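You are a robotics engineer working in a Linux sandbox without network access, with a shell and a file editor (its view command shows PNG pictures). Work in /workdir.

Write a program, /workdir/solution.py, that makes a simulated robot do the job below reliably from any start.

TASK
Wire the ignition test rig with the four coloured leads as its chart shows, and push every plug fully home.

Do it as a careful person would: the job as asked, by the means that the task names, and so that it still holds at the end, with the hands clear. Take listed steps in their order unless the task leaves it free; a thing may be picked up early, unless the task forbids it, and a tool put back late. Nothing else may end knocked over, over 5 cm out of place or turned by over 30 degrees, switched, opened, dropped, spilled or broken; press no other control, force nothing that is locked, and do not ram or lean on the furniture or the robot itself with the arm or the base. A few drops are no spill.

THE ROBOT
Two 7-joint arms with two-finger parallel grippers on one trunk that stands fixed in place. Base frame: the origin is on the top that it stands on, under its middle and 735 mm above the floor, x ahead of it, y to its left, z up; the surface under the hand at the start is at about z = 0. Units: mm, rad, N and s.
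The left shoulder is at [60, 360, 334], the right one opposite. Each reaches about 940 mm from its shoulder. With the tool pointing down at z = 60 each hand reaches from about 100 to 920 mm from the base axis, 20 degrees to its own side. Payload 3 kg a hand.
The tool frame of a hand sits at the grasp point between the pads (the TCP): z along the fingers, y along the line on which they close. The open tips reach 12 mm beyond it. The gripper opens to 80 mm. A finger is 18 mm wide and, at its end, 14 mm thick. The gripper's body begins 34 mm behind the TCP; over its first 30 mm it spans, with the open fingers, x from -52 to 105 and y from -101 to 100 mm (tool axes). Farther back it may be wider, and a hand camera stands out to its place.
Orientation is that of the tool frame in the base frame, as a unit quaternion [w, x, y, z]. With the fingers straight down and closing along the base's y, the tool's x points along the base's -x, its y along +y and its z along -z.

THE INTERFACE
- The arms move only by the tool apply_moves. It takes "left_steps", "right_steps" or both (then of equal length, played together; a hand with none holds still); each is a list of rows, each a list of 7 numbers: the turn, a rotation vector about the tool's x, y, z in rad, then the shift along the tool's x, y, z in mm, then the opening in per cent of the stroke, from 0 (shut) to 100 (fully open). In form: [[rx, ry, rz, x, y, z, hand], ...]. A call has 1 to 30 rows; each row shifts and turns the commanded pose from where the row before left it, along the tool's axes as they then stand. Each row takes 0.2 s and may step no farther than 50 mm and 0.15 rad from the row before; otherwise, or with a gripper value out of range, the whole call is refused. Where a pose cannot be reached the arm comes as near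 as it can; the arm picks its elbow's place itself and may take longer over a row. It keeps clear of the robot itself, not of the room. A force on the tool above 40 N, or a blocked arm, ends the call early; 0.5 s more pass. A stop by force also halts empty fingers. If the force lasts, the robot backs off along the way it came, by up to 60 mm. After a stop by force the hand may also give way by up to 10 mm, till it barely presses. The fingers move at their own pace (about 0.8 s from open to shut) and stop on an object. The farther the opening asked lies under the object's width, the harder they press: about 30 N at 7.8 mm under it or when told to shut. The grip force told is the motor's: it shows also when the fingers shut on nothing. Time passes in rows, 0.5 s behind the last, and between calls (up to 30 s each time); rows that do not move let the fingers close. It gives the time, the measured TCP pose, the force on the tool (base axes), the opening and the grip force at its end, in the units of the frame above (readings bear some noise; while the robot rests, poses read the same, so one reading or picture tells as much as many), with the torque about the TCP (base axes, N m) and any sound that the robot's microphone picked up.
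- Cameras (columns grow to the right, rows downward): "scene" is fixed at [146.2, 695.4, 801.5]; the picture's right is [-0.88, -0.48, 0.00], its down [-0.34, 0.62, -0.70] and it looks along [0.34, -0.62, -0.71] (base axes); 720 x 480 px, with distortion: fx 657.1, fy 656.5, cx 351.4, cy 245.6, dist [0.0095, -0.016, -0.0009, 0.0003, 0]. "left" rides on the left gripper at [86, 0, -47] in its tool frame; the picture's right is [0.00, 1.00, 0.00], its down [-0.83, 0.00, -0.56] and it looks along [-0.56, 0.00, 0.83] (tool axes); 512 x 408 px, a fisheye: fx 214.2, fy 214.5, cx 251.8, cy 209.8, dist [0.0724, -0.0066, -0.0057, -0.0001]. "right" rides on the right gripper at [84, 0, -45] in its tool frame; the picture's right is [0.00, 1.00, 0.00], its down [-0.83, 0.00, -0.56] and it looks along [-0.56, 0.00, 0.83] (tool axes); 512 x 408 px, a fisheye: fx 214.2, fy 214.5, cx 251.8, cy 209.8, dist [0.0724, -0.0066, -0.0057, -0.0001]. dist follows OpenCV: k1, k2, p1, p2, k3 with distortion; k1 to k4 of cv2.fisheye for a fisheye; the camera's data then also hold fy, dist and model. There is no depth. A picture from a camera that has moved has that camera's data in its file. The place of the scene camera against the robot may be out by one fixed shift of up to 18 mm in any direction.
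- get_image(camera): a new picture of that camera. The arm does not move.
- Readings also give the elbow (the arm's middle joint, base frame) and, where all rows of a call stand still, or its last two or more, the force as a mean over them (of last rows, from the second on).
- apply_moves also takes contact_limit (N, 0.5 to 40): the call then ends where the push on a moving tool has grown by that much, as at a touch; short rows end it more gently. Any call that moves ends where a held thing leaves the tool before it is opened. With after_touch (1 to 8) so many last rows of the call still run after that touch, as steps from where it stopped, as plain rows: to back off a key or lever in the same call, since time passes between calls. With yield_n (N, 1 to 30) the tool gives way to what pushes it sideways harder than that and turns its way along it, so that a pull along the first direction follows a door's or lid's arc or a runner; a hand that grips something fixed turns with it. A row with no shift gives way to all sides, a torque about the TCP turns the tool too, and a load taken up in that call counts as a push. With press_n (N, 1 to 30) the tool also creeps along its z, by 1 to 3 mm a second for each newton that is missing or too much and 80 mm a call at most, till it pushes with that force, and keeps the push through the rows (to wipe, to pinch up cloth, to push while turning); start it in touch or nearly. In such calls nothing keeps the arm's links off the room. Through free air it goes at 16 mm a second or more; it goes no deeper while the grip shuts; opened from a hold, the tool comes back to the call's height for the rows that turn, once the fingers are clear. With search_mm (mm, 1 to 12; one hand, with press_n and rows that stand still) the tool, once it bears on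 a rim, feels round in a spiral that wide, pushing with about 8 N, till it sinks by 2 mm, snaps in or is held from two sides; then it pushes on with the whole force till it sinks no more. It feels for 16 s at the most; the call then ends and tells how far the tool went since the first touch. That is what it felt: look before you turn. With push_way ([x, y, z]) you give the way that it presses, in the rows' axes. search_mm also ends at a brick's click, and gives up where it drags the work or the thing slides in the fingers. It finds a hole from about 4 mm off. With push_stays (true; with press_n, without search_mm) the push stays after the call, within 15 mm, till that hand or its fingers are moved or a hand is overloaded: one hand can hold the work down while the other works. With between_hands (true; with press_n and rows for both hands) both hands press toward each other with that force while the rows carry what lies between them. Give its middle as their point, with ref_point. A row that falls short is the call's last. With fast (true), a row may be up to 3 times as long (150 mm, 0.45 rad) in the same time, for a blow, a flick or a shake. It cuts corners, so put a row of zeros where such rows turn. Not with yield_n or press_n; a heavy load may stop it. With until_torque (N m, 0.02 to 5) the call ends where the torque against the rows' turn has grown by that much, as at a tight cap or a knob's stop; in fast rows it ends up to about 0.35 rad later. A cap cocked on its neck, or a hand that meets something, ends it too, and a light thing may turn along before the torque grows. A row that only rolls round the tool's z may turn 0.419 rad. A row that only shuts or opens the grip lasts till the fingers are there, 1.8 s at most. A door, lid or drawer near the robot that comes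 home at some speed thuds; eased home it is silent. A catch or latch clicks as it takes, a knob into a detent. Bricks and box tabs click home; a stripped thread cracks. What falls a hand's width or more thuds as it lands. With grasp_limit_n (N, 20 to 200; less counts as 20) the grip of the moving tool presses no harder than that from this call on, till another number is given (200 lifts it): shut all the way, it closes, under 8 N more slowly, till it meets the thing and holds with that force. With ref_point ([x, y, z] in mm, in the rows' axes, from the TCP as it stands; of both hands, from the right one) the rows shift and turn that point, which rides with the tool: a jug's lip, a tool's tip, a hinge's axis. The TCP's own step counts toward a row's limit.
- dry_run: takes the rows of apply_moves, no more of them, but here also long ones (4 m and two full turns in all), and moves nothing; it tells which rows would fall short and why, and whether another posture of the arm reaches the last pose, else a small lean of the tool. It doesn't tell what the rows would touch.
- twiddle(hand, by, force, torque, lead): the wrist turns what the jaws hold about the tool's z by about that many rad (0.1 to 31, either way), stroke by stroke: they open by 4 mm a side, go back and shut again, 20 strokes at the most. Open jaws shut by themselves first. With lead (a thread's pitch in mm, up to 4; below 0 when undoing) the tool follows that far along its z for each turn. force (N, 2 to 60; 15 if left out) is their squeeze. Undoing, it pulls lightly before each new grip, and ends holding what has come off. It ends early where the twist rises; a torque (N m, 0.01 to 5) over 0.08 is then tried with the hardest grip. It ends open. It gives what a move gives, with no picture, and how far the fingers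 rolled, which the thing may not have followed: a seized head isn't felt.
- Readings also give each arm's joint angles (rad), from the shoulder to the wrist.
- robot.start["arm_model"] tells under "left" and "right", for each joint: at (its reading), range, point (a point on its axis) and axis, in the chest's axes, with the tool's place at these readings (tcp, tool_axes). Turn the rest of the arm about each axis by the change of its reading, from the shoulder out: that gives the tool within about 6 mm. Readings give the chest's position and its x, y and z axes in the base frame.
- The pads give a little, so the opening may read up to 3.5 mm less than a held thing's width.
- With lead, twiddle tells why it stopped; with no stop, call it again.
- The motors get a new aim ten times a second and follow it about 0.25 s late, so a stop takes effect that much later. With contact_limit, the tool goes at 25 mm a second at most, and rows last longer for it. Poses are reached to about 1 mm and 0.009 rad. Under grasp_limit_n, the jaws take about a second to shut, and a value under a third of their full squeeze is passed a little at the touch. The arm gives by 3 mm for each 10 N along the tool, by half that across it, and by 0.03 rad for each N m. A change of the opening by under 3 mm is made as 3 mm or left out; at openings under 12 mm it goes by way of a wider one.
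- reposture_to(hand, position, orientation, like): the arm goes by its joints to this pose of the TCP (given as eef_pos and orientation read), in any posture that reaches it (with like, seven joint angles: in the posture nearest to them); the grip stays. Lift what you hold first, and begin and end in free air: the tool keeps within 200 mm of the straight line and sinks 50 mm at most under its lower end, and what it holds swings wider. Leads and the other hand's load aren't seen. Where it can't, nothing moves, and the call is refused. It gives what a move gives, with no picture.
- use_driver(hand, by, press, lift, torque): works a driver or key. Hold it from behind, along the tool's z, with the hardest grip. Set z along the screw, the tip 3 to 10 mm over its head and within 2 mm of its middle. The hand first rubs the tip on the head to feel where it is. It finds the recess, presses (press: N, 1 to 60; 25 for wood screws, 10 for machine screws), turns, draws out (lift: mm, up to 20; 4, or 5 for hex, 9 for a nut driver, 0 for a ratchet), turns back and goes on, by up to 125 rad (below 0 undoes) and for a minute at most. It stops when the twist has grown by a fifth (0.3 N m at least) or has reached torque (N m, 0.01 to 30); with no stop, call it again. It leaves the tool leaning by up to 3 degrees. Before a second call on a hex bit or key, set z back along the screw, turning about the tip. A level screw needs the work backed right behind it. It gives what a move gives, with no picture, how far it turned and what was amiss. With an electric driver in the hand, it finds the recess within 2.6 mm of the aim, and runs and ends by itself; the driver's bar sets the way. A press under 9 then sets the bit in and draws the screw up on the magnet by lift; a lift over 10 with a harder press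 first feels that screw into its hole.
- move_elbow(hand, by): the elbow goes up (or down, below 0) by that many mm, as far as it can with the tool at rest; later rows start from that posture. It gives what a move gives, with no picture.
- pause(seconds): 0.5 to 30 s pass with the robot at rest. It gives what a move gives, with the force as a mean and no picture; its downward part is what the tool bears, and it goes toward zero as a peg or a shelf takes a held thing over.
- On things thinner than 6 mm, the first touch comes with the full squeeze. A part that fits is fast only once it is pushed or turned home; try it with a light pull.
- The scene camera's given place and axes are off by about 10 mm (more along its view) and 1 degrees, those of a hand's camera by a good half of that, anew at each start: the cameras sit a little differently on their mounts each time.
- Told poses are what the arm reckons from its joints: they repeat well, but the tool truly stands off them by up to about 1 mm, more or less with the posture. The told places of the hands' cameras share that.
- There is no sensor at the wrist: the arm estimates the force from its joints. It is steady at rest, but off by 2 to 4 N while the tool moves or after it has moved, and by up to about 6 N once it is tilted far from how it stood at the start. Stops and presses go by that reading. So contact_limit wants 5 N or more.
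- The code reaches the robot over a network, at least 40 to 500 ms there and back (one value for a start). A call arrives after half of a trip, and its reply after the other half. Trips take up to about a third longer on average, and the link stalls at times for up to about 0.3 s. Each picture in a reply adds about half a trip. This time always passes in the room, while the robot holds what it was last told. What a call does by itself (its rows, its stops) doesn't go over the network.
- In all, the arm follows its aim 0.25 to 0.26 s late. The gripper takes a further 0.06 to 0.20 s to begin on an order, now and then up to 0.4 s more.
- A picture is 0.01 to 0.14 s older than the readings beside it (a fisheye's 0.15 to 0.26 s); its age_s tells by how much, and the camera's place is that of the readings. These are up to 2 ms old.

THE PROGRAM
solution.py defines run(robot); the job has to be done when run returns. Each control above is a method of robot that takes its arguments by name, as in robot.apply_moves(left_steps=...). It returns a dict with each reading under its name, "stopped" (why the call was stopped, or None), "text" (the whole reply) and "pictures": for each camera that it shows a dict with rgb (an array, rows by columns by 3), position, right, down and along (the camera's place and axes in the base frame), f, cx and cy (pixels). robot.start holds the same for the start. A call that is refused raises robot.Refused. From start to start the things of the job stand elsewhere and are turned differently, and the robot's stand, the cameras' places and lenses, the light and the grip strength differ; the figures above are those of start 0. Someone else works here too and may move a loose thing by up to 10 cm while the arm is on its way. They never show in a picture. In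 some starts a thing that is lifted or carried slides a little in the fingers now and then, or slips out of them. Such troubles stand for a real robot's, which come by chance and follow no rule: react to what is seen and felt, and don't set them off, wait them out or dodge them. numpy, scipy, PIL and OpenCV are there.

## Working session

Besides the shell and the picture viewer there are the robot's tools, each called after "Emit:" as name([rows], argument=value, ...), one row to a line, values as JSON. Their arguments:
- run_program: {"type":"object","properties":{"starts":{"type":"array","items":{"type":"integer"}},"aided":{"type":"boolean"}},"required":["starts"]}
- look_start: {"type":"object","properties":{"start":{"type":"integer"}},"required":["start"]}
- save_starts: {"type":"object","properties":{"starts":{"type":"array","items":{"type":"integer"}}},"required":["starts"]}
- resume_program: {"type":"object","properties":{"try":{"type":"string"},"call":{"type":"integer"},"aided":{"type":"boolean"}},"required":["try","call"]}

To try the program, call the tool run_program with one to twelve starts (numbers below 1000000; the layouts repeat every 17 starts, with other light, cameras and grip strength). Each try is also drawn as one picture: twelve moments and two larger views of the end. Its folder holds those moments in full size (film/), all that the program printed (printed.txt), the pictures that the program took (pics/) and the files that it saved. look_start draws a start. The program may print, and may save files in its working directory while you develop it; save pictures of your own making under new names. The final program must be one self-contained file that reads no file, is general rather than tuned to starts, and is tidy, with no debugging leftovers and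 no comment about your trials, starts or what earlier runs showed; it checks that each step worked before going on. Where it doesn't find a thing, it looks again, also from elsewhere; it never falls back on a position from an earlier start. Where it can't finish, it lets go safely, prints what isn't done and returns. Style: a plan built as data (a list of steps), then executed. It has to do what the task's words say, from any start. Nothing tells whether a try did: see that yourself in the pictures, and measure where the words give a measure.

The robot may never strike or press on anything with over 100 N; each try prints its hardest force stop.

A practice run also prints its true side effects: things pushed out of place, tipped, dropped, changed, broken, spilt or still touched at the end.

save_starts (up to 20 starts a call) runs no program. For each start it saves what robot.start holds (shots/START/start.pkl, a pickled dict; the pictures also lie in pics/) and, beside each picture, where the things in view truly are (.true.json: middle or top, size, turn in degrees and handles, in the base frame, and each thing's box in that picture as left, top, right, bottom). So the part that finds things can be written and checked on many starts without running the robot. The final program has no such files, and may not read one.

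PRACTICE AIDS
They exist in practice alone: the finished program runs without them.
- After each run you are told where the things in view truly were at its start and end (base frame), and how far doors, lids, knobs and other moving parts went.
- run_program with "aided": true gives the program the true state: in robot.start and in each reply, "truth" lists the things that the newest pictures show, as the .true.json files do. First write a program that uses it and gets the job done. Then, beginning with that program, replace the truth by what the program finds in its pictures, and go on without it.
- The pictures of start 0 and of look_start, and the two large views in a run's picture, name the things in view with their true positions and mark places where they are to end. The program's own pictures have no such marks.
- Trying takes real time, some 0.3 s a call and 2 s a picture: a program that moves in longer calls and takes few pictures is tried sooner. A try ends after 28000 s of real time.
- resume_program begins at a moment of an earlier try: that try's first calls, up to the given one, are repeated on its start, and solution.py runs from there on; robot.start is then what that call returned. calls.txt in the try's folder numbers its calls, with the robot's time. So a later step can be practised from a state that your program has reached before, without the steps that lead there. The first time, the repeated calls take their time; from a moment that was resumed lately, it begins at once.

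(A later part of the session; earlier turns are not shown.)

```bash
cd /workdir; ls; ls src dev; wc -l src/*.py; cat dev/build.sh dev/ed.py
```

```text
dev
pics
runs
shots
solution.py
src
start0
dev:
ba0.py
ba1.py
base.py
build.sh
cal.pkl
ed.py
fk.py
flat.py
geo.py
heldacc.py
jumps.py
lib.py
mont.py
press.py
s0.pkl
seat.py
show.py
slides.py
src_v1
sum.sh
swing.py
t1.py
t10.py
t2.py
t3.py
t4.py
t5.py
t6.py
t7.py
t8.py
t9.py
wrap.py
x1.py
x2.py

src:
a_head.py
b_view.py
c_rig.py
d_plugs.py
e_arm.py
f_order.py
g_job.py
h_run.py
   78 src/a_head.py
   61 src/b_view.py
  127 src/c_rig.py
  205 src/d_plugs.py
   91 src/e_arm.py
  133 src/f_order.py
  426 src/g_job.py
   13 src/h_run.py
 1134 total
#!/bin/bash
cd /workdir
cat src/[a-y]_*.py > solution.py
[ "$1" = final ] || cat dev/wrap.py $1 >> solution.py
python3 -m py_compile solution.py && rm -rf __pycache__ && wc -l solution.py
def sub(p,a,b):
    p='/workdir/src/'+p if '/' not in p else p
    s=open(p).read(); assert s.count(a)==1,(p,a,s.count(a)); open(p,'w').write(s.replace(a,b))
g='g_job.py'; e='e_arm.py'; f='f_order.py'; d='d_plugs.py'; c='c_rig.py'; a='a_head.py'; h='h_run.py'; b='b_view.py'
```

```bash
cd /workdir; cat src/g_job.py
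```

```text
# ---------------------------------------------------------------- the job

# Heights of the TCP.
CORD_HEIGHT, GRASP_HEIGHT, CARRY_HEIGHT, CLOSE_HEIGHT, SURVEY_HEIGHT = 13.2, 14.0, 64.0, 110.0, 230.0
STANDOFF = 22.0  # from the pin's tip to the socket, where both show in one picture
PIN_LENGTH = PIN_TIP - BODY[1]
HOME_GAP = 2.6
MOST_TRIES, MOST_PLANS = 10, 80
TOUCH_FORCE, SWAY_FORCE, BODY_FORCE, SEATED_FORCE, SHOULDER_FORCE = 8.0, 3.0, 21.0, 26.0, 34.0

# Where the hand looks from: the rig's depth, side (toward the other arm), height, and for some also yaw and pitch.
CALIBRATION_POSES = ((-10, 0, 110, 0.0, 0.44), (-15, -40, 95, 0.7, 0.14), (-15, 40, 95, -0.7, 0.14), (-25, 0, 75, 0.0, 0.0),
                     (-20, 130, 95, 0.0, 0.14))
CHART_POSES = ((-30, 80, 250, 0.0, 0.7), (0, 40, 220, 0.0, 0.8), (-10, 120, 280, 0.0, 0.6))
SURVEY_POSES = ((-30, 20, 230), (10, 170, 180), (10, -130, 180), (-90, 20, 300), (40, 60, 130), (40, -60, 130))
PARKED = np.array([540.0, 380.0, 490.0])  # base frame, for the left hand; so far ahead that the elbow doesn't swing out
OVERVIEWS = ((360.0, 40.0, 230.0), (420.0, 120.0, 320.0), (330.0, 100.0, 380.0), (440.0, -60.0, 360.0))  # base frame

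# How far a fitted plug may be from its guess, in the figures of moved().
ON_TABLE, IN_FINGERS, IN_SOCKET = (3, 3, 0.3, 0.1, 0.01), (5, 2, 4, 0.02, 0.15), (6, 2, 0.3, 0.01, 0.01)
# The pads hide part of a held plug, which shifts its fitted middle and tip by about this much along the tool's axes.
HELD_BIAS = np.array([[2.5, 0.0, -2.1], [2.5, 0.0, 0.1]])


class Job:
    """The steps of the plan, and what is known of the rig and the leads between them."""

    def __init__(self, robot):
        self.arms = {side: Arm(robot, side) for side in ("left", "right")}
        self.arm = None  # the arm that is out over the table
        self.chart = None  # each socket's colour
        self.wired, self.home = set(), set()  # the sockets that hold their plug, and those where it is fully in
        self.lying, self.expected = None, {}  # each socket's loose plug, as last seen and as the plan has it
        self.covers = {}  # the colours of the cords that lie across each loose plug's cord
        self.held, self.bias = None, None  # the held plug's middle and tip in the tool's axes, and the fit's error in them
        self.inspected, self.failures = False, 0
        self.awkward = set()
        self.tries, self.pulls, self.asides = Counter(), Counter(), Counter()

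    # ---- getting about

    def park(self, side):
        arm = self.arms[side]
        arm.rise(SURVEY_HEIGHT)
        arm.move(PARKED * [1, arm.sign, 1], facing(0.0))
        if self.arm is arm:
            self.arm = None

    def use(self, side):
        """Bring one arm into play, with the other out of its way."""
        if self.arm and self.arm.side != side:
            self.park(self.arm.side)
        self.arm = self.arms[side]
        return self.arm

    def use_for(self, points, yaw=0.0):
        """Use the arm whose wrist turns to that yaw and which needn't fold up to get to the points."""
        if abs(yaw) > 1.2:
            return self.use("right" if yaw > 0 else "left")
        if min(map(self.arm.reach, points)) > 400:
            return self.arm
        return self.use(max(self.arms, key=lambda side: min(map(self.arms[side].reach, points))))

    def look_from(self, depth, side, height, yaw=0.0, pitch=0.0):
        arm = self.arm
        arm.rise(height if arm.position[2] < CARRY_HEIGHT + 5 else 0.0)
        arm.move(arm.rig.at(depth, -arm.sign * side, height), facing(arm.rig.yaw + arm.sign * yaw, pitch))
        return arm.look()

    def look_down_on(self, point):
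        depth, side = self.arm.rig.local(point)
        return self.look_from(depth + 55.0, -self.arm.sign * side, CLOSE_HEIGHT)

    # ---- finding things

    def calibrate(self, side):
        """Find the rig with one hand's camera, and that camera's true place on the hand."""
        arm = self.use(side)
        for (x, y, z), middle in zip(OVERVIEWS, (70.0, 20.0, 110.0, -20.0)):
            arm.move(np.array([x, -arm.sign * y, z]), facing(0.0))
            overview = arm.look()
            arm.rig = find_rig(overview)
            if arm.rig is None:
                continue
            views = [self.look_from(depth, middle + aside, *rest) for depth, aside, *rest in CALIBRATION_POSES]
            found = calibrate(views, arm.rig)
            if found:
                arm.mount, arm.rig = found
                arm.table = table_colour(overview.remount(arm.mount), arm.rig)
                return
        raise Trouble("the rig's sockets aren't found")

    def read_chart(self):
        for pose in CHART_POSES:
            self.chart = read_chart(self.look_from(*pose), self.arm.rig)
            if self.chart:
                return
        raise Trouble("the chart can't be read")

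    def amount(self, view, colour):
        return colour_amount(view.rgb, self.arm.table, colour).astype(np.float32)

    def seated(self, socket):
        return seated(self.arm.rig, self.chart[socket], socket)

    def table_map(self, view, middle, half_depth, half_width):
        return TableMap(view, self.arm.rig, self.arm.table, middle, half_depth, half_width, map(self.seated, self.wired))

    def holds_plug(self, view, socket):
        plug = self.seated(socket)
        pixels = view.project(grid(plug.at(-4.0) + 3.0 * UP, plug.axis, leftward(plug.yaw), 5.0, 3.0, 1.0))
        return np.median(view.sample(pixels, self.amount(view, plug.colour))) > 0.25

    def survey(self):
        """See which sockets hold their plug and where the loose plugs lie."""
        found = {colour: [] for colour in COLOURS}
        for pose in SURVEY_POSES:
            view = self.look_from(*pose)
            if pose is SURVEY_POSES[0]:
                self.wired = {socket for socket in range(len(self.chart)) if self.holds_plug(view, socket)}
                self.home &= self.wired
            table = self.table_map(view, self.arm.rig.at(-150.0, 0.0, 0.0), 190, 460)
            lying, clear = {}, True
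            for colour in COLOURS:
                sockets = [socket for socket, own in enumerate(self.chart) if own == colour and socket not in self.wired]
                found[colour] = distinct(found[colour] + table.plugs(colour))[:len(sockets)] if sockets else []
                clear &= sum(score > 0.72 for score, _ in found[colour]) == len(sockets)
                if len(found[colour]) == len(sockets):
                    plugs = sorted((plug for _, plug in found[colour]), key=lambda plug: -plug.centre @ self.arm.rig.left)
                    lying.update(zip(sockets, plugs))
            if clear:
                break
        self.lying, self.covers = lying, {socket: table.covers(plug) for socket, plug in lying.items()}

    # ---- taking and laying down

    def take(self, socket, goal):
        """Take the loose plug that belongs in a socket, with an arm that can also get to the goal."""
        if self.lying is None:
            self.survey()
            if (any(own not in self.lying or np.linalg.norm(self.lying[own].centre - plug.centre) > 14
                    for own, plug in self.expected.items())
                    or any(plug.colour in self.covers[socket] for plug in self.lying.values())):
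                raise Trouble("the leads don't lie as planned")
        lying, self.lying = self.lying, None
        plug = lying.pop(socket)
        del self.expected[socket]
        self.tries[socket] += 1
        self.use_for([plug.centre, goal], plug.yaw)
        self.arm.opening = FINGER_ROOM
        view = self.look_down_on(plug.centre)
        table = self.table_map(view, plug.centre, 150, 150)
        plug = next((near for _, near in table.plugs(plug.colour) if np.linalg.norm(near.centre - plug.centre) < 20), None)
        if plug is None:
            raise Trouble(f"the {self.chart[socket]} plug isn't where it was")
        plug, _ = fit_plug(view, self.amount(view, plug.colour), plug, ON_TABLE)
        obstacles = np.vstack([table.points[table.others(plug.colour) > 0.6],
                               *map(plug_points, [*lying.values(), *map(self.seated, self.wired)])])
        if socket in self.awkward or plug_room(plug, obstacles) < 0 and self.pulls[socket] % 3 < 2:
            self.awkward.discard(socket)
            self.pulls[socket] += 1
            self.pull_clear(plug, table, obstacles, lying)
            raise Trouble(f"the {plug.colour} plug had to be pulled clear")
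        self.pulls[socket] = 0
        self.awkward.add(socket)
        self.grasp(socket, plug)
        self.awkward.discard(socket)

    def grasp(self, socket, plug):
        arm = self.arm
        arm.move(level(plug.at(GRASP_ALONG), CLOSE_HEIGHT - 10), facing(plug.yaw))
        arm.move(level(plug.at(GRASP_ALONG), 52.0), step=10.0, contact_limit=TOUCH_FORCE)
        view = arm.look()
        plug, share = fit_plug(view, self.amount(view, plug.colour), plug, ON_TABLE)
        if share < 0.45:
            self.awkward.discard(socket)
            raise Trouble(f"the {plug.colour} plug isn't where it was")
        self.close_on(plug.at(GRASP_ALONG), plug.yaw, GRASP_HEIGHT)
        if abs(arm.width - 2 * PLUG_RADIUS + 0.6) > 1.4:
            raise Trouble(f"the fingers didn't close well on the {plug.colour} plug")
        resting = Plug(plug.colour, level(arm.position - GRASP_ALONG * plug.axis, PLUG_RADIUS), plug.yaw)
        self.held, self.bias = self.in_hand(resting), HELD_BIAS
        seen, share = self.find_held(arm.look(), plug.colour)
        if share > 0.8 and np.all(np.abs(seen - self.held - HELD_BIAS) < [3.0, 1.5, 1.5]):
            self.bias = (seen - self.held) * [1, 0, 1]

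    def close_on(self, point, yaw, height):
        """Come down till the fingers' tips are just over the table, and shut them."""
        arm = self.arm
        arm.move(level(point, height + 9), facing(yaw), step=10.0, contact_limit=TOUCH_FORCE)
        if arm.push(level(point, height), step=1.5, contact_limit=TOUCH_FORCE):
            arm.push(arm.position + 0.5 * UP)
        if arm.position[2] > height + 4:
            raise Trouble("something lies under the fingers")
        arm.grip(0.0)

    def in_hand(self, plug):
        return (np.array([plug.centre, plug.at(PIN_TIP)]) - self.arm.position) @ self.arm.axes

    def find_held(self, view, colour):
        """The plug as it shows between the fingers, where it may have slid or tipped, and the share of it that fits."""
        centre, tip = self.arm.position + (self.held + self.bias) @ self.arm.axes.T
        way = tip - centre
        guess = Plug(colour, centre, np.arctan2(way[1], way[0]), np.arctan2(way[2], np.hypot(*way[:2])))
        amount, fits = self.amount(view, colour), []
        for ahead, up, pitch in product((0.0, -6.0, 6.0), (0.0, -3.0), (0.0, -0.2, 0.2)):
            fits.append(fit_plug(view, amount, moved(guess, [ahead, 0, up, 0, pitch]), IN_FINGERS, held=True))
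            if fits[-1][1] > 0.88:
                break
        plug, share = max(fits, key=lambda fit: fit[1])
        return self.in_hand(plug), share

    def pull_clear(self, plug, table, obstacles, lying):
        """Take a plug by its cord and draw it back to where the fingers have room round it."""
        rig = self.arm.rig
        grips = [(min(room_beside(place, obstacles, CORD_ROOM / 2 + FINGER_THICKNESS), 4.0) - index / 8, place)
                 for index, place in enumerate(table.cord(plug)) if rig.local(place.centre)[0] < -50]
        if not grips:
            raise Trouble(f"the {plug.colour} cord can't be followed")
        grip = max(grips, key=lambda item: item[0])[1]
        mates = [other for other in [*lying.values(), *map(self.seated, self.wired)] if other.colour == plug.colour]

        def worth(shift):
            after = Plug(plug.colour, plug.centre + shift, plug.yaw)
            taut = sum(max(0.0, np.linalg.norm(after.centre - mate.centre) - 190) for mate in mates)
            return (min(plug_room(after, obstacles), 20.0) - np.linalg.norm(shift) / 12 - taut / 3
                    - max(0.0, rig.local(after.centre)[0] - ASIDE_DEPTH))

        shift = max((-length * heading(grip.yaw + turn) for length in range(30, 111, 10) for turn in np.linspace(-1.2, 1.2, 9)),
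                    key=worth)
        yaw = wrap(2 * grip.yaw) / 2
        arm = self.use_for([grip.centre, grip.centre + shift], yaw)
        arm.opening = CORD_ROOM
        arm.move(level(grip.centre, CLOSE_HEIGHT), facing(yaw))
        self.close_on(grip.centre, yaw, CORD_HEIGHT)
        if arm.width > 1.5:
            arm.move(level(grip.centre, CORD_HEIGHT + 4), step=2.0)
            arm.move(level(grip.centre + shift, CORD_HEIGHT + 4), step=6.0, contact_limit=TOUCH_FORCE)

    def carry(self, position):
        """Lift the held plug over the other leads and bring it down again, pointing at the rig."""
        arm = self.arm
        arm.rise(CARRY_HEIGHT)
        arm.move(level(position, CARRY_HEIGHT), facing(arm.rig.yaw), step=10.0, contact_limit=SNAG_FORCE)
        arm.move(position, step=10.0, contact_limit=SNAG_FORCE)

    def let_go(self):
        """Lay down what is held, clear of the rig, open the fingers and lift them."""
        arm, held, self.held = self.arm, self.held, None
        if arm is None or arm.position[2] > CARRY_HEIGHT + 20:
            return
        if held is not None and arm.width > 2:
            back = max(0.0, arm.rig.local(arm.position)[0] - ASIDE_DEPTH)
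            arm.push(arm.aim[0] - back * arm.rig.inward, step=4.0)
            arm.push(level(arm.aim[0], GRASP_HEIGHT + 0.5), step=3.0, contact_limit=TOUCH_FORCE)
        arm.grip(FINGER_ROOM + 2)
        arm.rise(CARRY_HEIGHT)

    def shake_off(self):
        """Free the open hand from a cord that has caught on it: sink, open wide, draw back and rise again."""
        arm = self.arm
        arm.push(arm.position - 15.0 * UP, step=4.0, contact_limit=TOUCH_FORCE)
        arm.grip(2 * FINGER_ROOM)
        arm.push(arm.position + 15.0 * UP + 15.0 * arm.axes[:, 0], step=4.0, contact_limit=TOUCH_FORCE)
        arm.rise(CLOSE_HEIGHT)

    def set_aside(self, socket, spot):
        self.take(socket, spot.centre)
        self.asides[socket] += 1
        self.carry(level(spot.at(GRASP_ALONG), GRASP_HEIGHT + 8))
        self.let_go()
        self.expected[socket] = spot

    # ---- plugging in

    def wire(self, socket):
        self.take(socket, self.arm.rig.socket(socket))
        arm, inward = self.arm, self.arm.rig.inward
        hole, touch = self.line_up(socket)
        rest, arm.snapped, self.inspected = arm.force, False, False
        arm.move(touch - 4.0 * inward, step=6.0, within=0.5)
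        arm.push(touch + 4.0 * inward, step=1.5)
        if (arm.position - touch) @ inward < 2.0:
            arm.push(touch - inward, step=2.0)
            arm.feel_in(inward, 12.0, 5.0)
            if (arm.position - touch) @ inward < 2.5:
                raise Trouble(f"the pin doesn't go into {SOCKET_NAMES[socket]}")
        self.press(touch + PIN_LENGTH * inward, rest, BODY_FORCE, 0.0)
        gap = PIN_LENGTH - (arm.position - touch) @ inward
        if not arm.snapped and gap > 8.0:
            raise Trouble(f"the pin sticks in {SOCKET_NAMES[socket]}")
        self.held = None
        self.wired.add(socket)
        arm.grip(FINGER_ROOM + 2)
        self.press_shoulder(hole, 2.0 if arm.snapped else max(gap, 4.0))
        if arm.snapped:
            self.home.add(socket)
        arm.rise(CARRY_HEIGHT)

    def line_up(self, socket):
        """Hold the plug level before its socket; returns the socket's mouth and the TCP at which the pin gets there."""
        arm, rig = self.arm, self.arm.rig
        hole = rig.socket(socket)
        self.carry(hole - STANDOFF * rig.inward - facing(rig.yaw) @ self.held[1])
        for _ in range(3):
            view = arm.look()
            seen, share = self.find_held(view, self.chart[socket])
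            if share < 0.6:
                raise Trouble(f"the {self.chart[socket]} plug doesn't sit well in the fingers")
            self.held = seen - self.bias
            ring = find_ring(view, rig, rig.socket(socket))
            if ring is not None:
                hole = level(view.meet(ring, hole, rig.inward), SOCKET_HEIGHT)
            centre, tip = self.held
            droop = np.arctan2(tip[2] - centre[2], centre[0] - tip[0])
            if abs(droop) > 0.25 or not -9.0 < centre[0] < 4.0 or centre[2] > 11.0:
                raise Trouble(f"the {self.chart[socket]} plug has slid in the fingers")
            axes = facing(rig.yaw, droop if abs(droop) > 0.03 else 0.0)
            touch = hole - axes @ tip
            if np.linalg.norm(touch - STANDOFF * rig.inward - arm.position) < 2.5 and np.abs(axes - arm.aim[1]).max() < 0.03:
                break
            arm.move(touch - STANDOFF * rig.inward, axes, step=4.0)
        return hole, hole - arm.aim[1] @ tip

    def press(self, goal, rest, force, snapped_force):
        """Push along the socket's axis with one force till the plug snaps in, then with another; goal is the TCP at home.

        Side load jams the pin, so the hand gives way to it, and sways a little if the plug sticks.
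        """
        arm, rig = self.arm, self.arm.rig
        sways = [0.0 * UP, rig.left, -rig.left, UP, -UP]
        for _ in range(24):
            load = arm.force - rest
            lack = (snapped_force if arm.snapped else force) + load @ rig.inward
            if lack < 2.0:
                sways.pop(0)
                if arm.snapped or not sways:
                    break
            load += SWAY_FORCE * sways[0]
            step = np.clip(lack / 4, 0.0, 3.0) * rig.inward + 0.2 * (load @ rig.left) * rig.left + 0.25 * load[2] * UP
            if (arm.position - goal) @ rig.inward > 3.0 or arm.push(arm.aim[0] + step, step=1.5):
                break
        arm.push(arm.position + rig.inward, step=2.0)

    def press_shoulder(self, hole, gap):
        """Hold the sleeve of a plug that stands out by gap and push on the back of its body, where the fingers can't slip."""
        arm, rig = self.arm, self.arm.rig
        goal = hole + (BODY[0] - BODY[1] - FINGER_WIDTH / 2 - 1.0) * rig.inward + 3.0 * UP
        arm.move(goal - (gap + 3.0) * rig.inward, facing(rig.yaw), step=6.0, within=0.7, contact_limit=SNAG_FORCE)
        rest = arm.force
        arm.grip(0.0)
        self.press(goal, rest, SHOULDER_FORCE, SEATED_FORCE)
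        arm.grip(FINGER_ROOM + 2)

    def gap(self, view, socket):
        """How far a plug stands out of its socket; None if it doesn't show there."""
        home = self.seated(socket)
        amount = self.amount(view, home.colour)
        plug, share = max((fit_plug(view, amount, moved(home, [-out, 0, 0, 0, 0]), IN_SOCKET) for out in (0.0, 4.0, 8.0)),
                          key=lambda fit: fit[1])
        return (home.centre - plug.centre) @ home.axis if share > 0.5 else None

    def seat(self, socket):
        """Push home a plug that is in its socket but may not be fully in."""
        self.tries[socket] += 1
        self.lying = None
        arm = self.use_for([self.arm.rig.socket(socket)])
        arm.opening, arm.snapped = FINGER_ROOM + 2, False
        gap = self.gap(self.look_down_on(self.seated(socket).centre), socket)
        if gap is None:
            raise Trouble(f"the plug doesn't show in {SOCKET_NAMES[socket]}")
        arm.move(level(self.seated(socket).at(-gap - 27.0), CARRY_HEIGHT), step=20.0)
        self.press_shoulder(arm.rig.socket(socket), max(gap, 0.0))
        gap = self.gap(self.look_down_on(self.seated(socket).centre), socket)
        if not arm.snapped and (gap is None or gap > HOME_GAP):
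            raise Trouble(f"the plug doesn't go home in {SOCKET_NAMES[socket]}")
        self.home.add(socket)

    def inspect(self):
        """Look at every plug from above; one that stands out isn't home."""
        groups = [range(0, 2), range(2, 4), range(4, 6), range(6, 8)][::self.arm.sign]
        for group in groups[::-1]:
            middle = np.mean([self.seated(socket).centre for socket in group], axis=0)
            self.use_for([middle])
            view = self.look_down_on(middle)
            for socket in self.home.intersection(group):
                gap = self.gap(view, socket)
                if gap is None or gap > HOME_GAP:
                    self.home.discard(socket)
        self.inspected, self.lying = True, None

    # ---- the plan

    def make_plan(self):
        """The steps that are still to be done, as far as they can be told from what is known now."""
        unready = [side for side, arm in self.arms.items() if arm.table is None]
        if self.chart is None:
            steps = [("park", side) for side in unready] + [("calibrate", side) for side in unready]
            return steps + [("read_chart",), ("survey",)] if self.failures < 3 else []
        if self.inspected and not self.undone():
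            return []
        if self.lying is None:
            return [("survey",)]
        waiting = {socket: plug for socket, plug in self.lying.items() if self.tries[socket] < MOST_TRIES}
        costs = [ASIDE_COST * 3 ** self.asides[socket] for socket in range(len(self.chart))]
        moves = plan_moves(self.arm.rig, self.chart, waiting, self.covers, self.wired, costs)
        self.expected = dict(self.lying)
        steps = [("seat", socket) for socket in sorted(self.wired - self.home) if self.tries[socket] < MOST_TRIES]
        steps += [("wire", socket) if spot is None else ("set_aside", socket, spot) for socket, spot in moves]
        return steps + [("inspect",)] if steps or not self.inspected else []

    def carry_out(self, steps):
        """Do steps in their order; returns whether all of them came off."""
        for action, *arguments in steps:
            try:
                getattr(self, action)(*arguments)
            except Trouble as trouble:
                print(f"{action}: {trouble}")
                self.failures += 1
                return False
        return True

    def undone(self):
        return [name for socket, name in enumerate(SOCKET_NAMES) if socket not in self.home]
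```

```bash
cd /workdir; cat src/a_head.py src/b_view.py src/d_plugs.py
```

```text
"""Wire the ignition test rig as its chart shows and push every plug home.

Lengths are in mm, angles in rad, forces in N; places are in the robot's base frame.
"""
import heapq
import re
from collections import Counter
from dataclasses import dataclass
from functools import lru_cache
from itertools import product

import cv2
import numpy as np
from scipy.optimize import least_squares
from scipy.spatial.distance import cdist
from scipy.spatial.transform import Rotation

UP = np.array([0.0, 0.0, 1.0])
COLOURS = ("yellow", "red", "blue", "green")

# The rig's own measures, taken from the middle of its row of sockets, left to right.
SOCKET_NAMES = ("AC", "LIGHT", "CHARGE", "PULSE", "POWER", "TRIG", "OUT", "IN")
SOCKET_SIDE = np.array([230.0, 137.0, 95.0, 53.0, -43.0, -85.0, -127.0, -230.0])
SOCKET_HEIGHT = 30.0
RING_RADII = (3.4, 7.2)
LABELS = ((230.0, 23.5), (95.0, 65.0), (-85.0, 65.0), (-230.0, 23.5))  # middle, half length
LABEL_DEPTH = (3.5, 24.5)
BLOCK_HEIGHT = 44.0
BOARD_HALF_WIDTH = 280.0
CHART_DEPTH, CHART_HEIGHT = 270.0, 203.0  # the row of terminals on the chart

# A plug along its axis, from the middle of its body toward the pin: (from, to, radius, radius).
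PLUG_RADIUS = 6.0
BODY = (-14.0, 14.0, PLUG_RADIUS, PLUG_RADIUS)
SLEEVE = (-23.0, -14.0, 3.0, 4.2)
CORD_END = (-33.0, -23.0, 3.0, 2.2)
PIN_TIP = 29.0
CORD_LENGTH = 288.0

STROKE, FINGER_WIDTH, FINGER_THICKNESS = 80.0, 18.0, 14.0
FINGER_ROOM, CORD_ROOM = 22.0, 16.0  # the openings with which the fingers come down round a plug and a cord
GRASP_ALONG = -1.5


def heading(yaw):
    return np.array([np.cos(yaw), np.sin(yaw), 0.0])


def leftward(yaw):
    return np.array([-np.sin(yaw), np.cos(yaw), 0.0])


def level(point, height):
    return np.array([point[0], point[1], height])


def wrap(angle):
    return (angle + np.pi) % (2 * np.pi) - np.pi


def facing(yaw, pitch=0.0):
    """Tool axes with the fingers down and the camera looking toward yaw; pitch tips them forward."""
    return Rotation.from_euler("ZY", [yaw, -pitch]).as_matrix() @ np.diag([-1.0, 1.0, -1.0])


def peak(scores):
    """Column and row of a map's maximum, between pixels, and its value; None if it is on the rim."""
    row, col = np.unravel_index(np.argmax(scores), scores.shape)
    if not (0 < row < scores.shape[0] - 1 and 0 < col < scores.shape[1] - 1):
        return None

    def vertex(a, b, c):
        return 0.5 * (a - c) / min(a - 2 * b + c, -1e-9)

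    return (col + vertex(*scores[row, col - 1:col + 2]), row + vertex(*scores[row - 1:row + 2, col]),
            float(scores[row, col]))


# ---------------------------------------------------------------- cameras

class View:
    """A picture of a hand's fisheye; mount is the camera's shift and turn from its told place."""

    def __init__(self, picture, mount=np.zeros(6)):
        self.rgb = np.asarray(picture["rgb"], np.float32)
        self.focal = np.array([picture["f"], picture["fy"]])
        self.centre = np.array([picture["cx"], picture["cy"]])
        self.dist = np.asarray(picture["dist"], float)
        u, _, vt = np.linalg.svd(np.column_stack([picture[k] for k in ("right", "down", "along")]))
        self.told = np.asarray(picture["position"], float), u @ vt
        self.remount(mount)

    def remount(self, mount):
        position, axes = self.told
        self.position = position + axes @ mount[:3]
        self.axes = axes @ Rotation.from_rotvec(mount[3:6]).as_matrix()
        return self

    def _stretch(self, angle):
        return 1 + np.polyval([*self.dist[::-1], 0.0], angle ** 2)

    def project(self, points):
        local = (np.asarray(points, float) - self.position) @ self.axes
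        radius = np.hypot(local[..., 0], local[..., 1]) + 1e-9
        angle = np.minimum(np.arctan2(radius, local[..., 2]), 1.5)
        return local[..., :2] * (angle * self._stretch(angle) / radius)[..., None] * self.focal + self.centre

    def rays(self, pixels):
        flat = (np.asarray(pixels, float) - self.centre) / self.focal
        radius = np.linalg.norm(flat, axis=-1) + 1e-9
        angle = radius
        for _ in range(8):
            angle = radius / self._stretch(angle)
        local = np.concatenate([flat * (np.sin(angle) / radius)[..., None], np.cos(angle)[..., None]], -1)
        return local @ self.axes.T

    def meet(self, pixel, point, normal):
        """Where a pixel's ray meets a plane."""
        ray = self.rays(pixel)
        return self.position + ray * ((point - self.position) @ normal) / (ray @ normal)

    def shows(self, pixels):
        """Whether pixels lie inside the picture and the lens's circle."""
        height, width = self.rgb.shape[:2]
        inside = np.all((pixels >= 1) & (pixels <= [width - 2, height - 2]), axis=-1)
        return inside & (np.linalg.norm(pixels - self.centre, axis=-1) < 0.47 * width)

    def sample(self, pixels, image=None):
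        pixels = pixels.astype(np.float32)
        return cv2.remap(self.rgb if image is None else image, pixels[..., 0], pixels[..., 1], cv2.INTER_LINEAR)


def grid(middle, across, down, half_width, half_height, step):
    """Points of a flat raster round middle, as rows by columns by 3."""
    cols = np.arange(-half_width, half_width + step / 2, step)
    rows = np.arange(-half_height, half_height + step / 2, step)
    return middle + cols[None, :, None] * across + rows[:, None, None] * down


# ---------------------------------------------------------------- leads and plugs

# The leads' colours as multiples of the table top's red, green and blue.
TINTS = {"yellow": (3.0, 2.1, 0.42), "red": (2.55, 0.6, 0.48), "blue": (0.75, 1.03, 1.82), "green": (0.7, 1.6, 0.72)}
CHROMA = np.array([[2, -1, -1], [0, np.sqrt(3), -np.sqrt(3)]], np.float32).T / np.float32(np.sqrt(6))


@dataclass
class Plug:
    """The middle of a plug's body and the way that its pin points; pitch lifts the pin."""
    colour: str
    centre: np.ndarray
    yaw: float
    pitch: float = 0.0

    @property
    def axis(self):
        return heading(self.yaw) * np.cos(self.pitch) + UP * np.sin(self.pitch)

    def at(self, along):
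        return self.centre + along * self.axis


def table_colour(view, rig):
    pixels = view.project(grid(rig.at(-140.0, 0.0, 0.0), rig.left, rig.inward, 300, 120, 6.0))
    return np.median(view.sample(pixels)[view.shows(pixels)], axis=0)


def colour_amount(rgb, table, colour):
    """How much of a lead's colour each pixel holds: about 1 on the lit lead, 0 on anything else."""
    chroma = (rgb / table).astype(np.float32) @ CHROMA
    own = np.array(TINTS[colour], np.float32) @ CHROMA
    along = chroma @ own / (own @ own)
    aside = np.abs(chroma @ np.array([-own[1], own[0]])) / (own @ own)
    slack = 0.22 if colour in ("yellow", "red") else 0.45
    return np.maximum(along - 3 * np.maximum(aside - slack * np.maximum(along, 0) - 0.02, 0), 0)


def outline(view, plug, part, grow=0.0):
    """Corners of the convex outline of one part of a plug in a view."""
    start, end, start_radius, end_radius = part
    side = leftward(plug.yaw)
    turn = np.linspace(0, 2 * np.pi, 36, endpoint=False)[:, None]
    circle = np.cos(turn) * side + np.sin(turn) * np.cross(plug.axis, side)
    pixels = view.project(np.concatenate([plug.at(start - grow) + (start_radius + grow) * circle,
                                          plug.at(end + grow) + (end_radius + grow) * circle]))
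    return pixels[cv2.convexHull(pixels.astype(np.float32), returnPoints=False).ravel()]


def outside(corners, pixels):
    """How far pixels lie outside a convex outline (below 0 inside), and the outward normals there."""
    edges = np.roll(corners, -1, axis=0) - corners
    normals = edges[:, ::-1] * [1, -1] / (np.linalg.norm(edges, axis=1, keepdims=True) + 1e-12)
    distances = pixels @ normals.T - np.sum(corners * normals, axis=1)
    return distances.max(axis=1), normals[distances.argmax(axis=1)]


def moved(plug, change):
    """A plug shifted ahead, to the left and up, then turned and pitched."""
    centre = plug.centre + change[0] * heading(plug.yaw) + change[1] * leftward(plug.yaw) + change[2] * UP
    return Plug(plug.colour, centre, plug.yaw + change[3], plug.pitch + change[4])


def rim(view, plug, held):
    """Pixels along the visible rim of a plug's body and sleeve: (part, pixels, outward normals) for each."""
    shapes = {part: outline(view, plug, part) for part in (BODY, SLEEVE, CORD_END)}
    flanks = [outline(view, moved(plug, [0, side, 0, 0, 0]), (-9.0, 14.0, 1.5, 1.5)) for side in (-6.0, 6.0)]
    for part in (BODY, SLEEVE):
        corners = np.concatenate([shapes[part], shapes[part][:1]])
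        path = np.concatenate([[0], np.cumsum(np.linalg.norm(np.diff(corners, axis=0), axis=1))])
        pixels = np.column_stack([np.interp(np.arange(0, path[-1], 1.0), path, values) for values in corners.T])
        covers = [shape for other, shape in shapes.items() if other != part] + (flanks if held else [])
        pixels = pixels[np.all([outside(shape, pixels)[0] > 1.0 for shape in covers], axis=0)]
        yield part, pixels, outside(shapes[part], pixels)[1]


def fit_plug(view, amount, start, spread, held=False):
    """Fit a plug to the edges of its colour. spread is how far each figure of moved() may be off.

    Returns the plug and the share of its rim that lies on an edge.
    """
    spread = np.asarray(spread, float)
    change, share = np.zeros(5), 0.0
    for reach in (5.0, 4.0, 3.0, 2.0, 2.0):
        offsets = np.arange(-reach - 1, reach + 1.01, 0.25)
        edges = []
        for part, pixels, normals in rim(view, moved(start, change), held):
            if len(pixels) == 0:
                continue
            profiles = view.sample(pixels[:, None] + offsets[:, None] * normals[:, None], amount)
            fall = profiles[:, :-8] - profiles[:, 8:]
            height = fall.max(axis=1)
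            crest = np.maximum(fall - 0.7 * height[:, None], 0) + 1e-9
            edges.append((part, pixels + (crest @ offsets[4:-4] / crest.sum(axis=1))[:, None] * normals,
                          np.sqrt(np.clip((height - 0.06) / 0.3, 0, 1))))
        if not edges:
            return start, 0.0

        def gaps(trial):
            return np.concatenate([outside(outline(view, moved(start, trial), part), pixels)[0] for part, pixels, _ in edges])

        weights = np.concatenate([weight for _, _, weight in edges])
        change = least_squares(lambda trial: np.concatenate([weights * gaps(trial), 1.5 * trial / spread]), change,
                               loss="soft_l1", f_scale=0.5, x_scale=spread, max_nfev=12, ftol=1e-4).x
        share = np.mean((weights > 0.3) & (np.abs(gaps(change)) < 1.0))
    return moved(start, change), share


class TableMap:
    """The table top round a point as seen in one view: a map for each lead's colour, a millimetre to the cell."""

    def __init__(self, view, rig, table, middle, half_depth, half_width, wired):
        self.points = grid(np.array([*middle[:2], PLUG_RADIUS]), *np.eye(3)[:2], half_depth, half_width, 1.0)
        pixels = view.project(self.points)
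        hidden = np.zeros(view.rgb.shape[:2], np.float32)
        for plug, part in product(wired, (BODY, SLEEVE, CORD_END)):
            cv2.fillConvexPoly(hidden, outline(view, plug, part, 2.0).round().astype(np.int32), 1.0)
        depth, side = rig.local(self.points)
        self.seen = view.shows(pixels)
        on_table = self.seen & ((depth < -3) | (np.abs(side) > BOARD_HALF_WIDTH + 3)) & (view.sample(pixels, hidden) < 0.5)
        rgb = cv2.GaussianBlur(view.sample(pixels), (0, 0), 0.7)
        self.amount = {colour: np.clip((colour_amount(rgb, table, colour) - 0.2) / 0.4, 0, 1).astype(np.float32) * on_table
                       for colour in COLOURS}

    def read(self, image, points):
        cells = (points - self.points[0, 0]).astype(np.float32)
        return cv2.remap(image.astype(np.float32), cells[..., 0], cells[..., 1], cv2.INTER_LINEAR)

    @staticmethod
    def _pattern(yaw):
        """Weights that add up to 1 on a plug that points toward yaw."""
        offsets = grid(np.zeros(3), *np.eye(3)[:2], 30, 30, 1.0)
        along, aside = offsets @ heading(yaw), np.abs(offsets @ leftward(yaw))

        def box(start, end, inner, outer):
            inside = np.clip(np.minimum(along - start, end - along) + 0.5, 0, 1) * np.clip(outer - aside + 0.5, 0, 1)
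            inside = inside * np.clip(aside - inner + 0.5, 0, 1) if inner else inside
            return inside / inside.sum()

        return (0.35 * box(-14, 14, 0, 3) + 0.45 * box(-14, 14, 3, 6) + 0.2 * box(-24, -14, 0, 3)
                - 0.4 * box(-14, 14, 7, 12) - 0.2 * box(15, 23, 0, 6) - 0.1 * box(-23, -16, 5, 8)).astype(np.float32)

    def others(self, colour):
        """Where the leads of the other colours show."""
        return np.max([amount for other, amount in self.amount.items() if other != colour], axis=0)

    def plugs(self, colour):
        """What looks like a plug of one colour here, also under another lead's cord, as (score, plug)."""
        own, covered = self.amount[colour], self.others(colour)
        thick = cv2.blur(own, (9, 9))
        found = []
        for _ in range(8):
            row, col = np.unravel_index(np.argmax(thick), thick.shape)
            if thick[row, col] < 0.5:
                break
            cv2.circle(thick, (int(col), int(row)), 9, 0.0, -1)
            points = grid(self.points[row, col], *np.eye(3)[:2], 48, 48, 1.0)
            found.append(self._match(colour, points, self.read(own, points), self.read(covered, points)))
        return distinct([(score, plug) for score, plug in found if score > 0.58])

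    def _match(self, colour, points, own, covered):
        def scores(yaw):
            pattern = self._pattern(yaw)
            return (cv2.matchTemplate(own, pattern, cv2.TM_CCORR)
                    + 0.5 * cv2.matchTemplate(covered, np.maximum(pattern, 0), cv2.TM_CCORR))

        def best(yaws):
            peaks = [(peak(scores(yaw)), yaw) for yaw in yaws]
            return max(((found[2], found[0], found[1], yaw) for found, yaw in peaks if found), default=(0, 0, 0, 0))

        coarse = best(np.radians(np.arange(0, 360, 10)))[3]
        score, col, row, yaw = best(coarse + np.radians(np.arange(-8, 8.1, 1)))
        return score, Plug(colour, points[30, 30] + [col, row, 0], wrap(yaw))

    def cord(self, plug):
        """Places along a plug's cord, each turned toward the plug."""
        amount = cv2.GaussianBlur(self.amount[plug.colour], (0, 0), 1.5)
        places = [Plug(plug.colour, plug.at(SLEEVE[0] - 2), plug.yaw)]
        turns = np.radians(np.arange(-24, 25, 3))
        for _ in range(28):
            last = places[-1]
            ways = np.array([heading(last.yaw + turn) for turn in turns])
            scores = self.read(amount, last.centre - ways[:, None] * np.arange(2, 17, 2)[:, None]).mean(axis=1)
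            if scores.max() < 0.2:
                break
            best = np.argmax(scores - 0.2 * np.abs(turns))
            places.append(Plug(plug.colour, last.centre - 4 * ways[best], last.yaw + turns[best]))
        return places

    def covers(self, plug):
        """The colours of the cords that lie across the first stretch of a plug's own cord."""
        points = np.array([[place.at(along) for place in self.cord(plug)[:20] for along in range(4)]])
        amounts = {colour: self.read(amount, points) for colour, amount in self.amount.items()}
        return {colour for colour in COLOURS if (amounts[colour] > amounts[plug.colour] + 0.2).any()}


def distinct(found):
    """Of several (score, plug), the best for each place, the clearest first."""
    kept = []
    for score, plug in sorted(found, key=lambda item: -item[0]):
        if all(np.linalg.norm(plug.centre - other.at(along)) > 9 for _, other in kept for along in range(-28, 15, 4)):
            kept.append((score, plug))
    return kept
```

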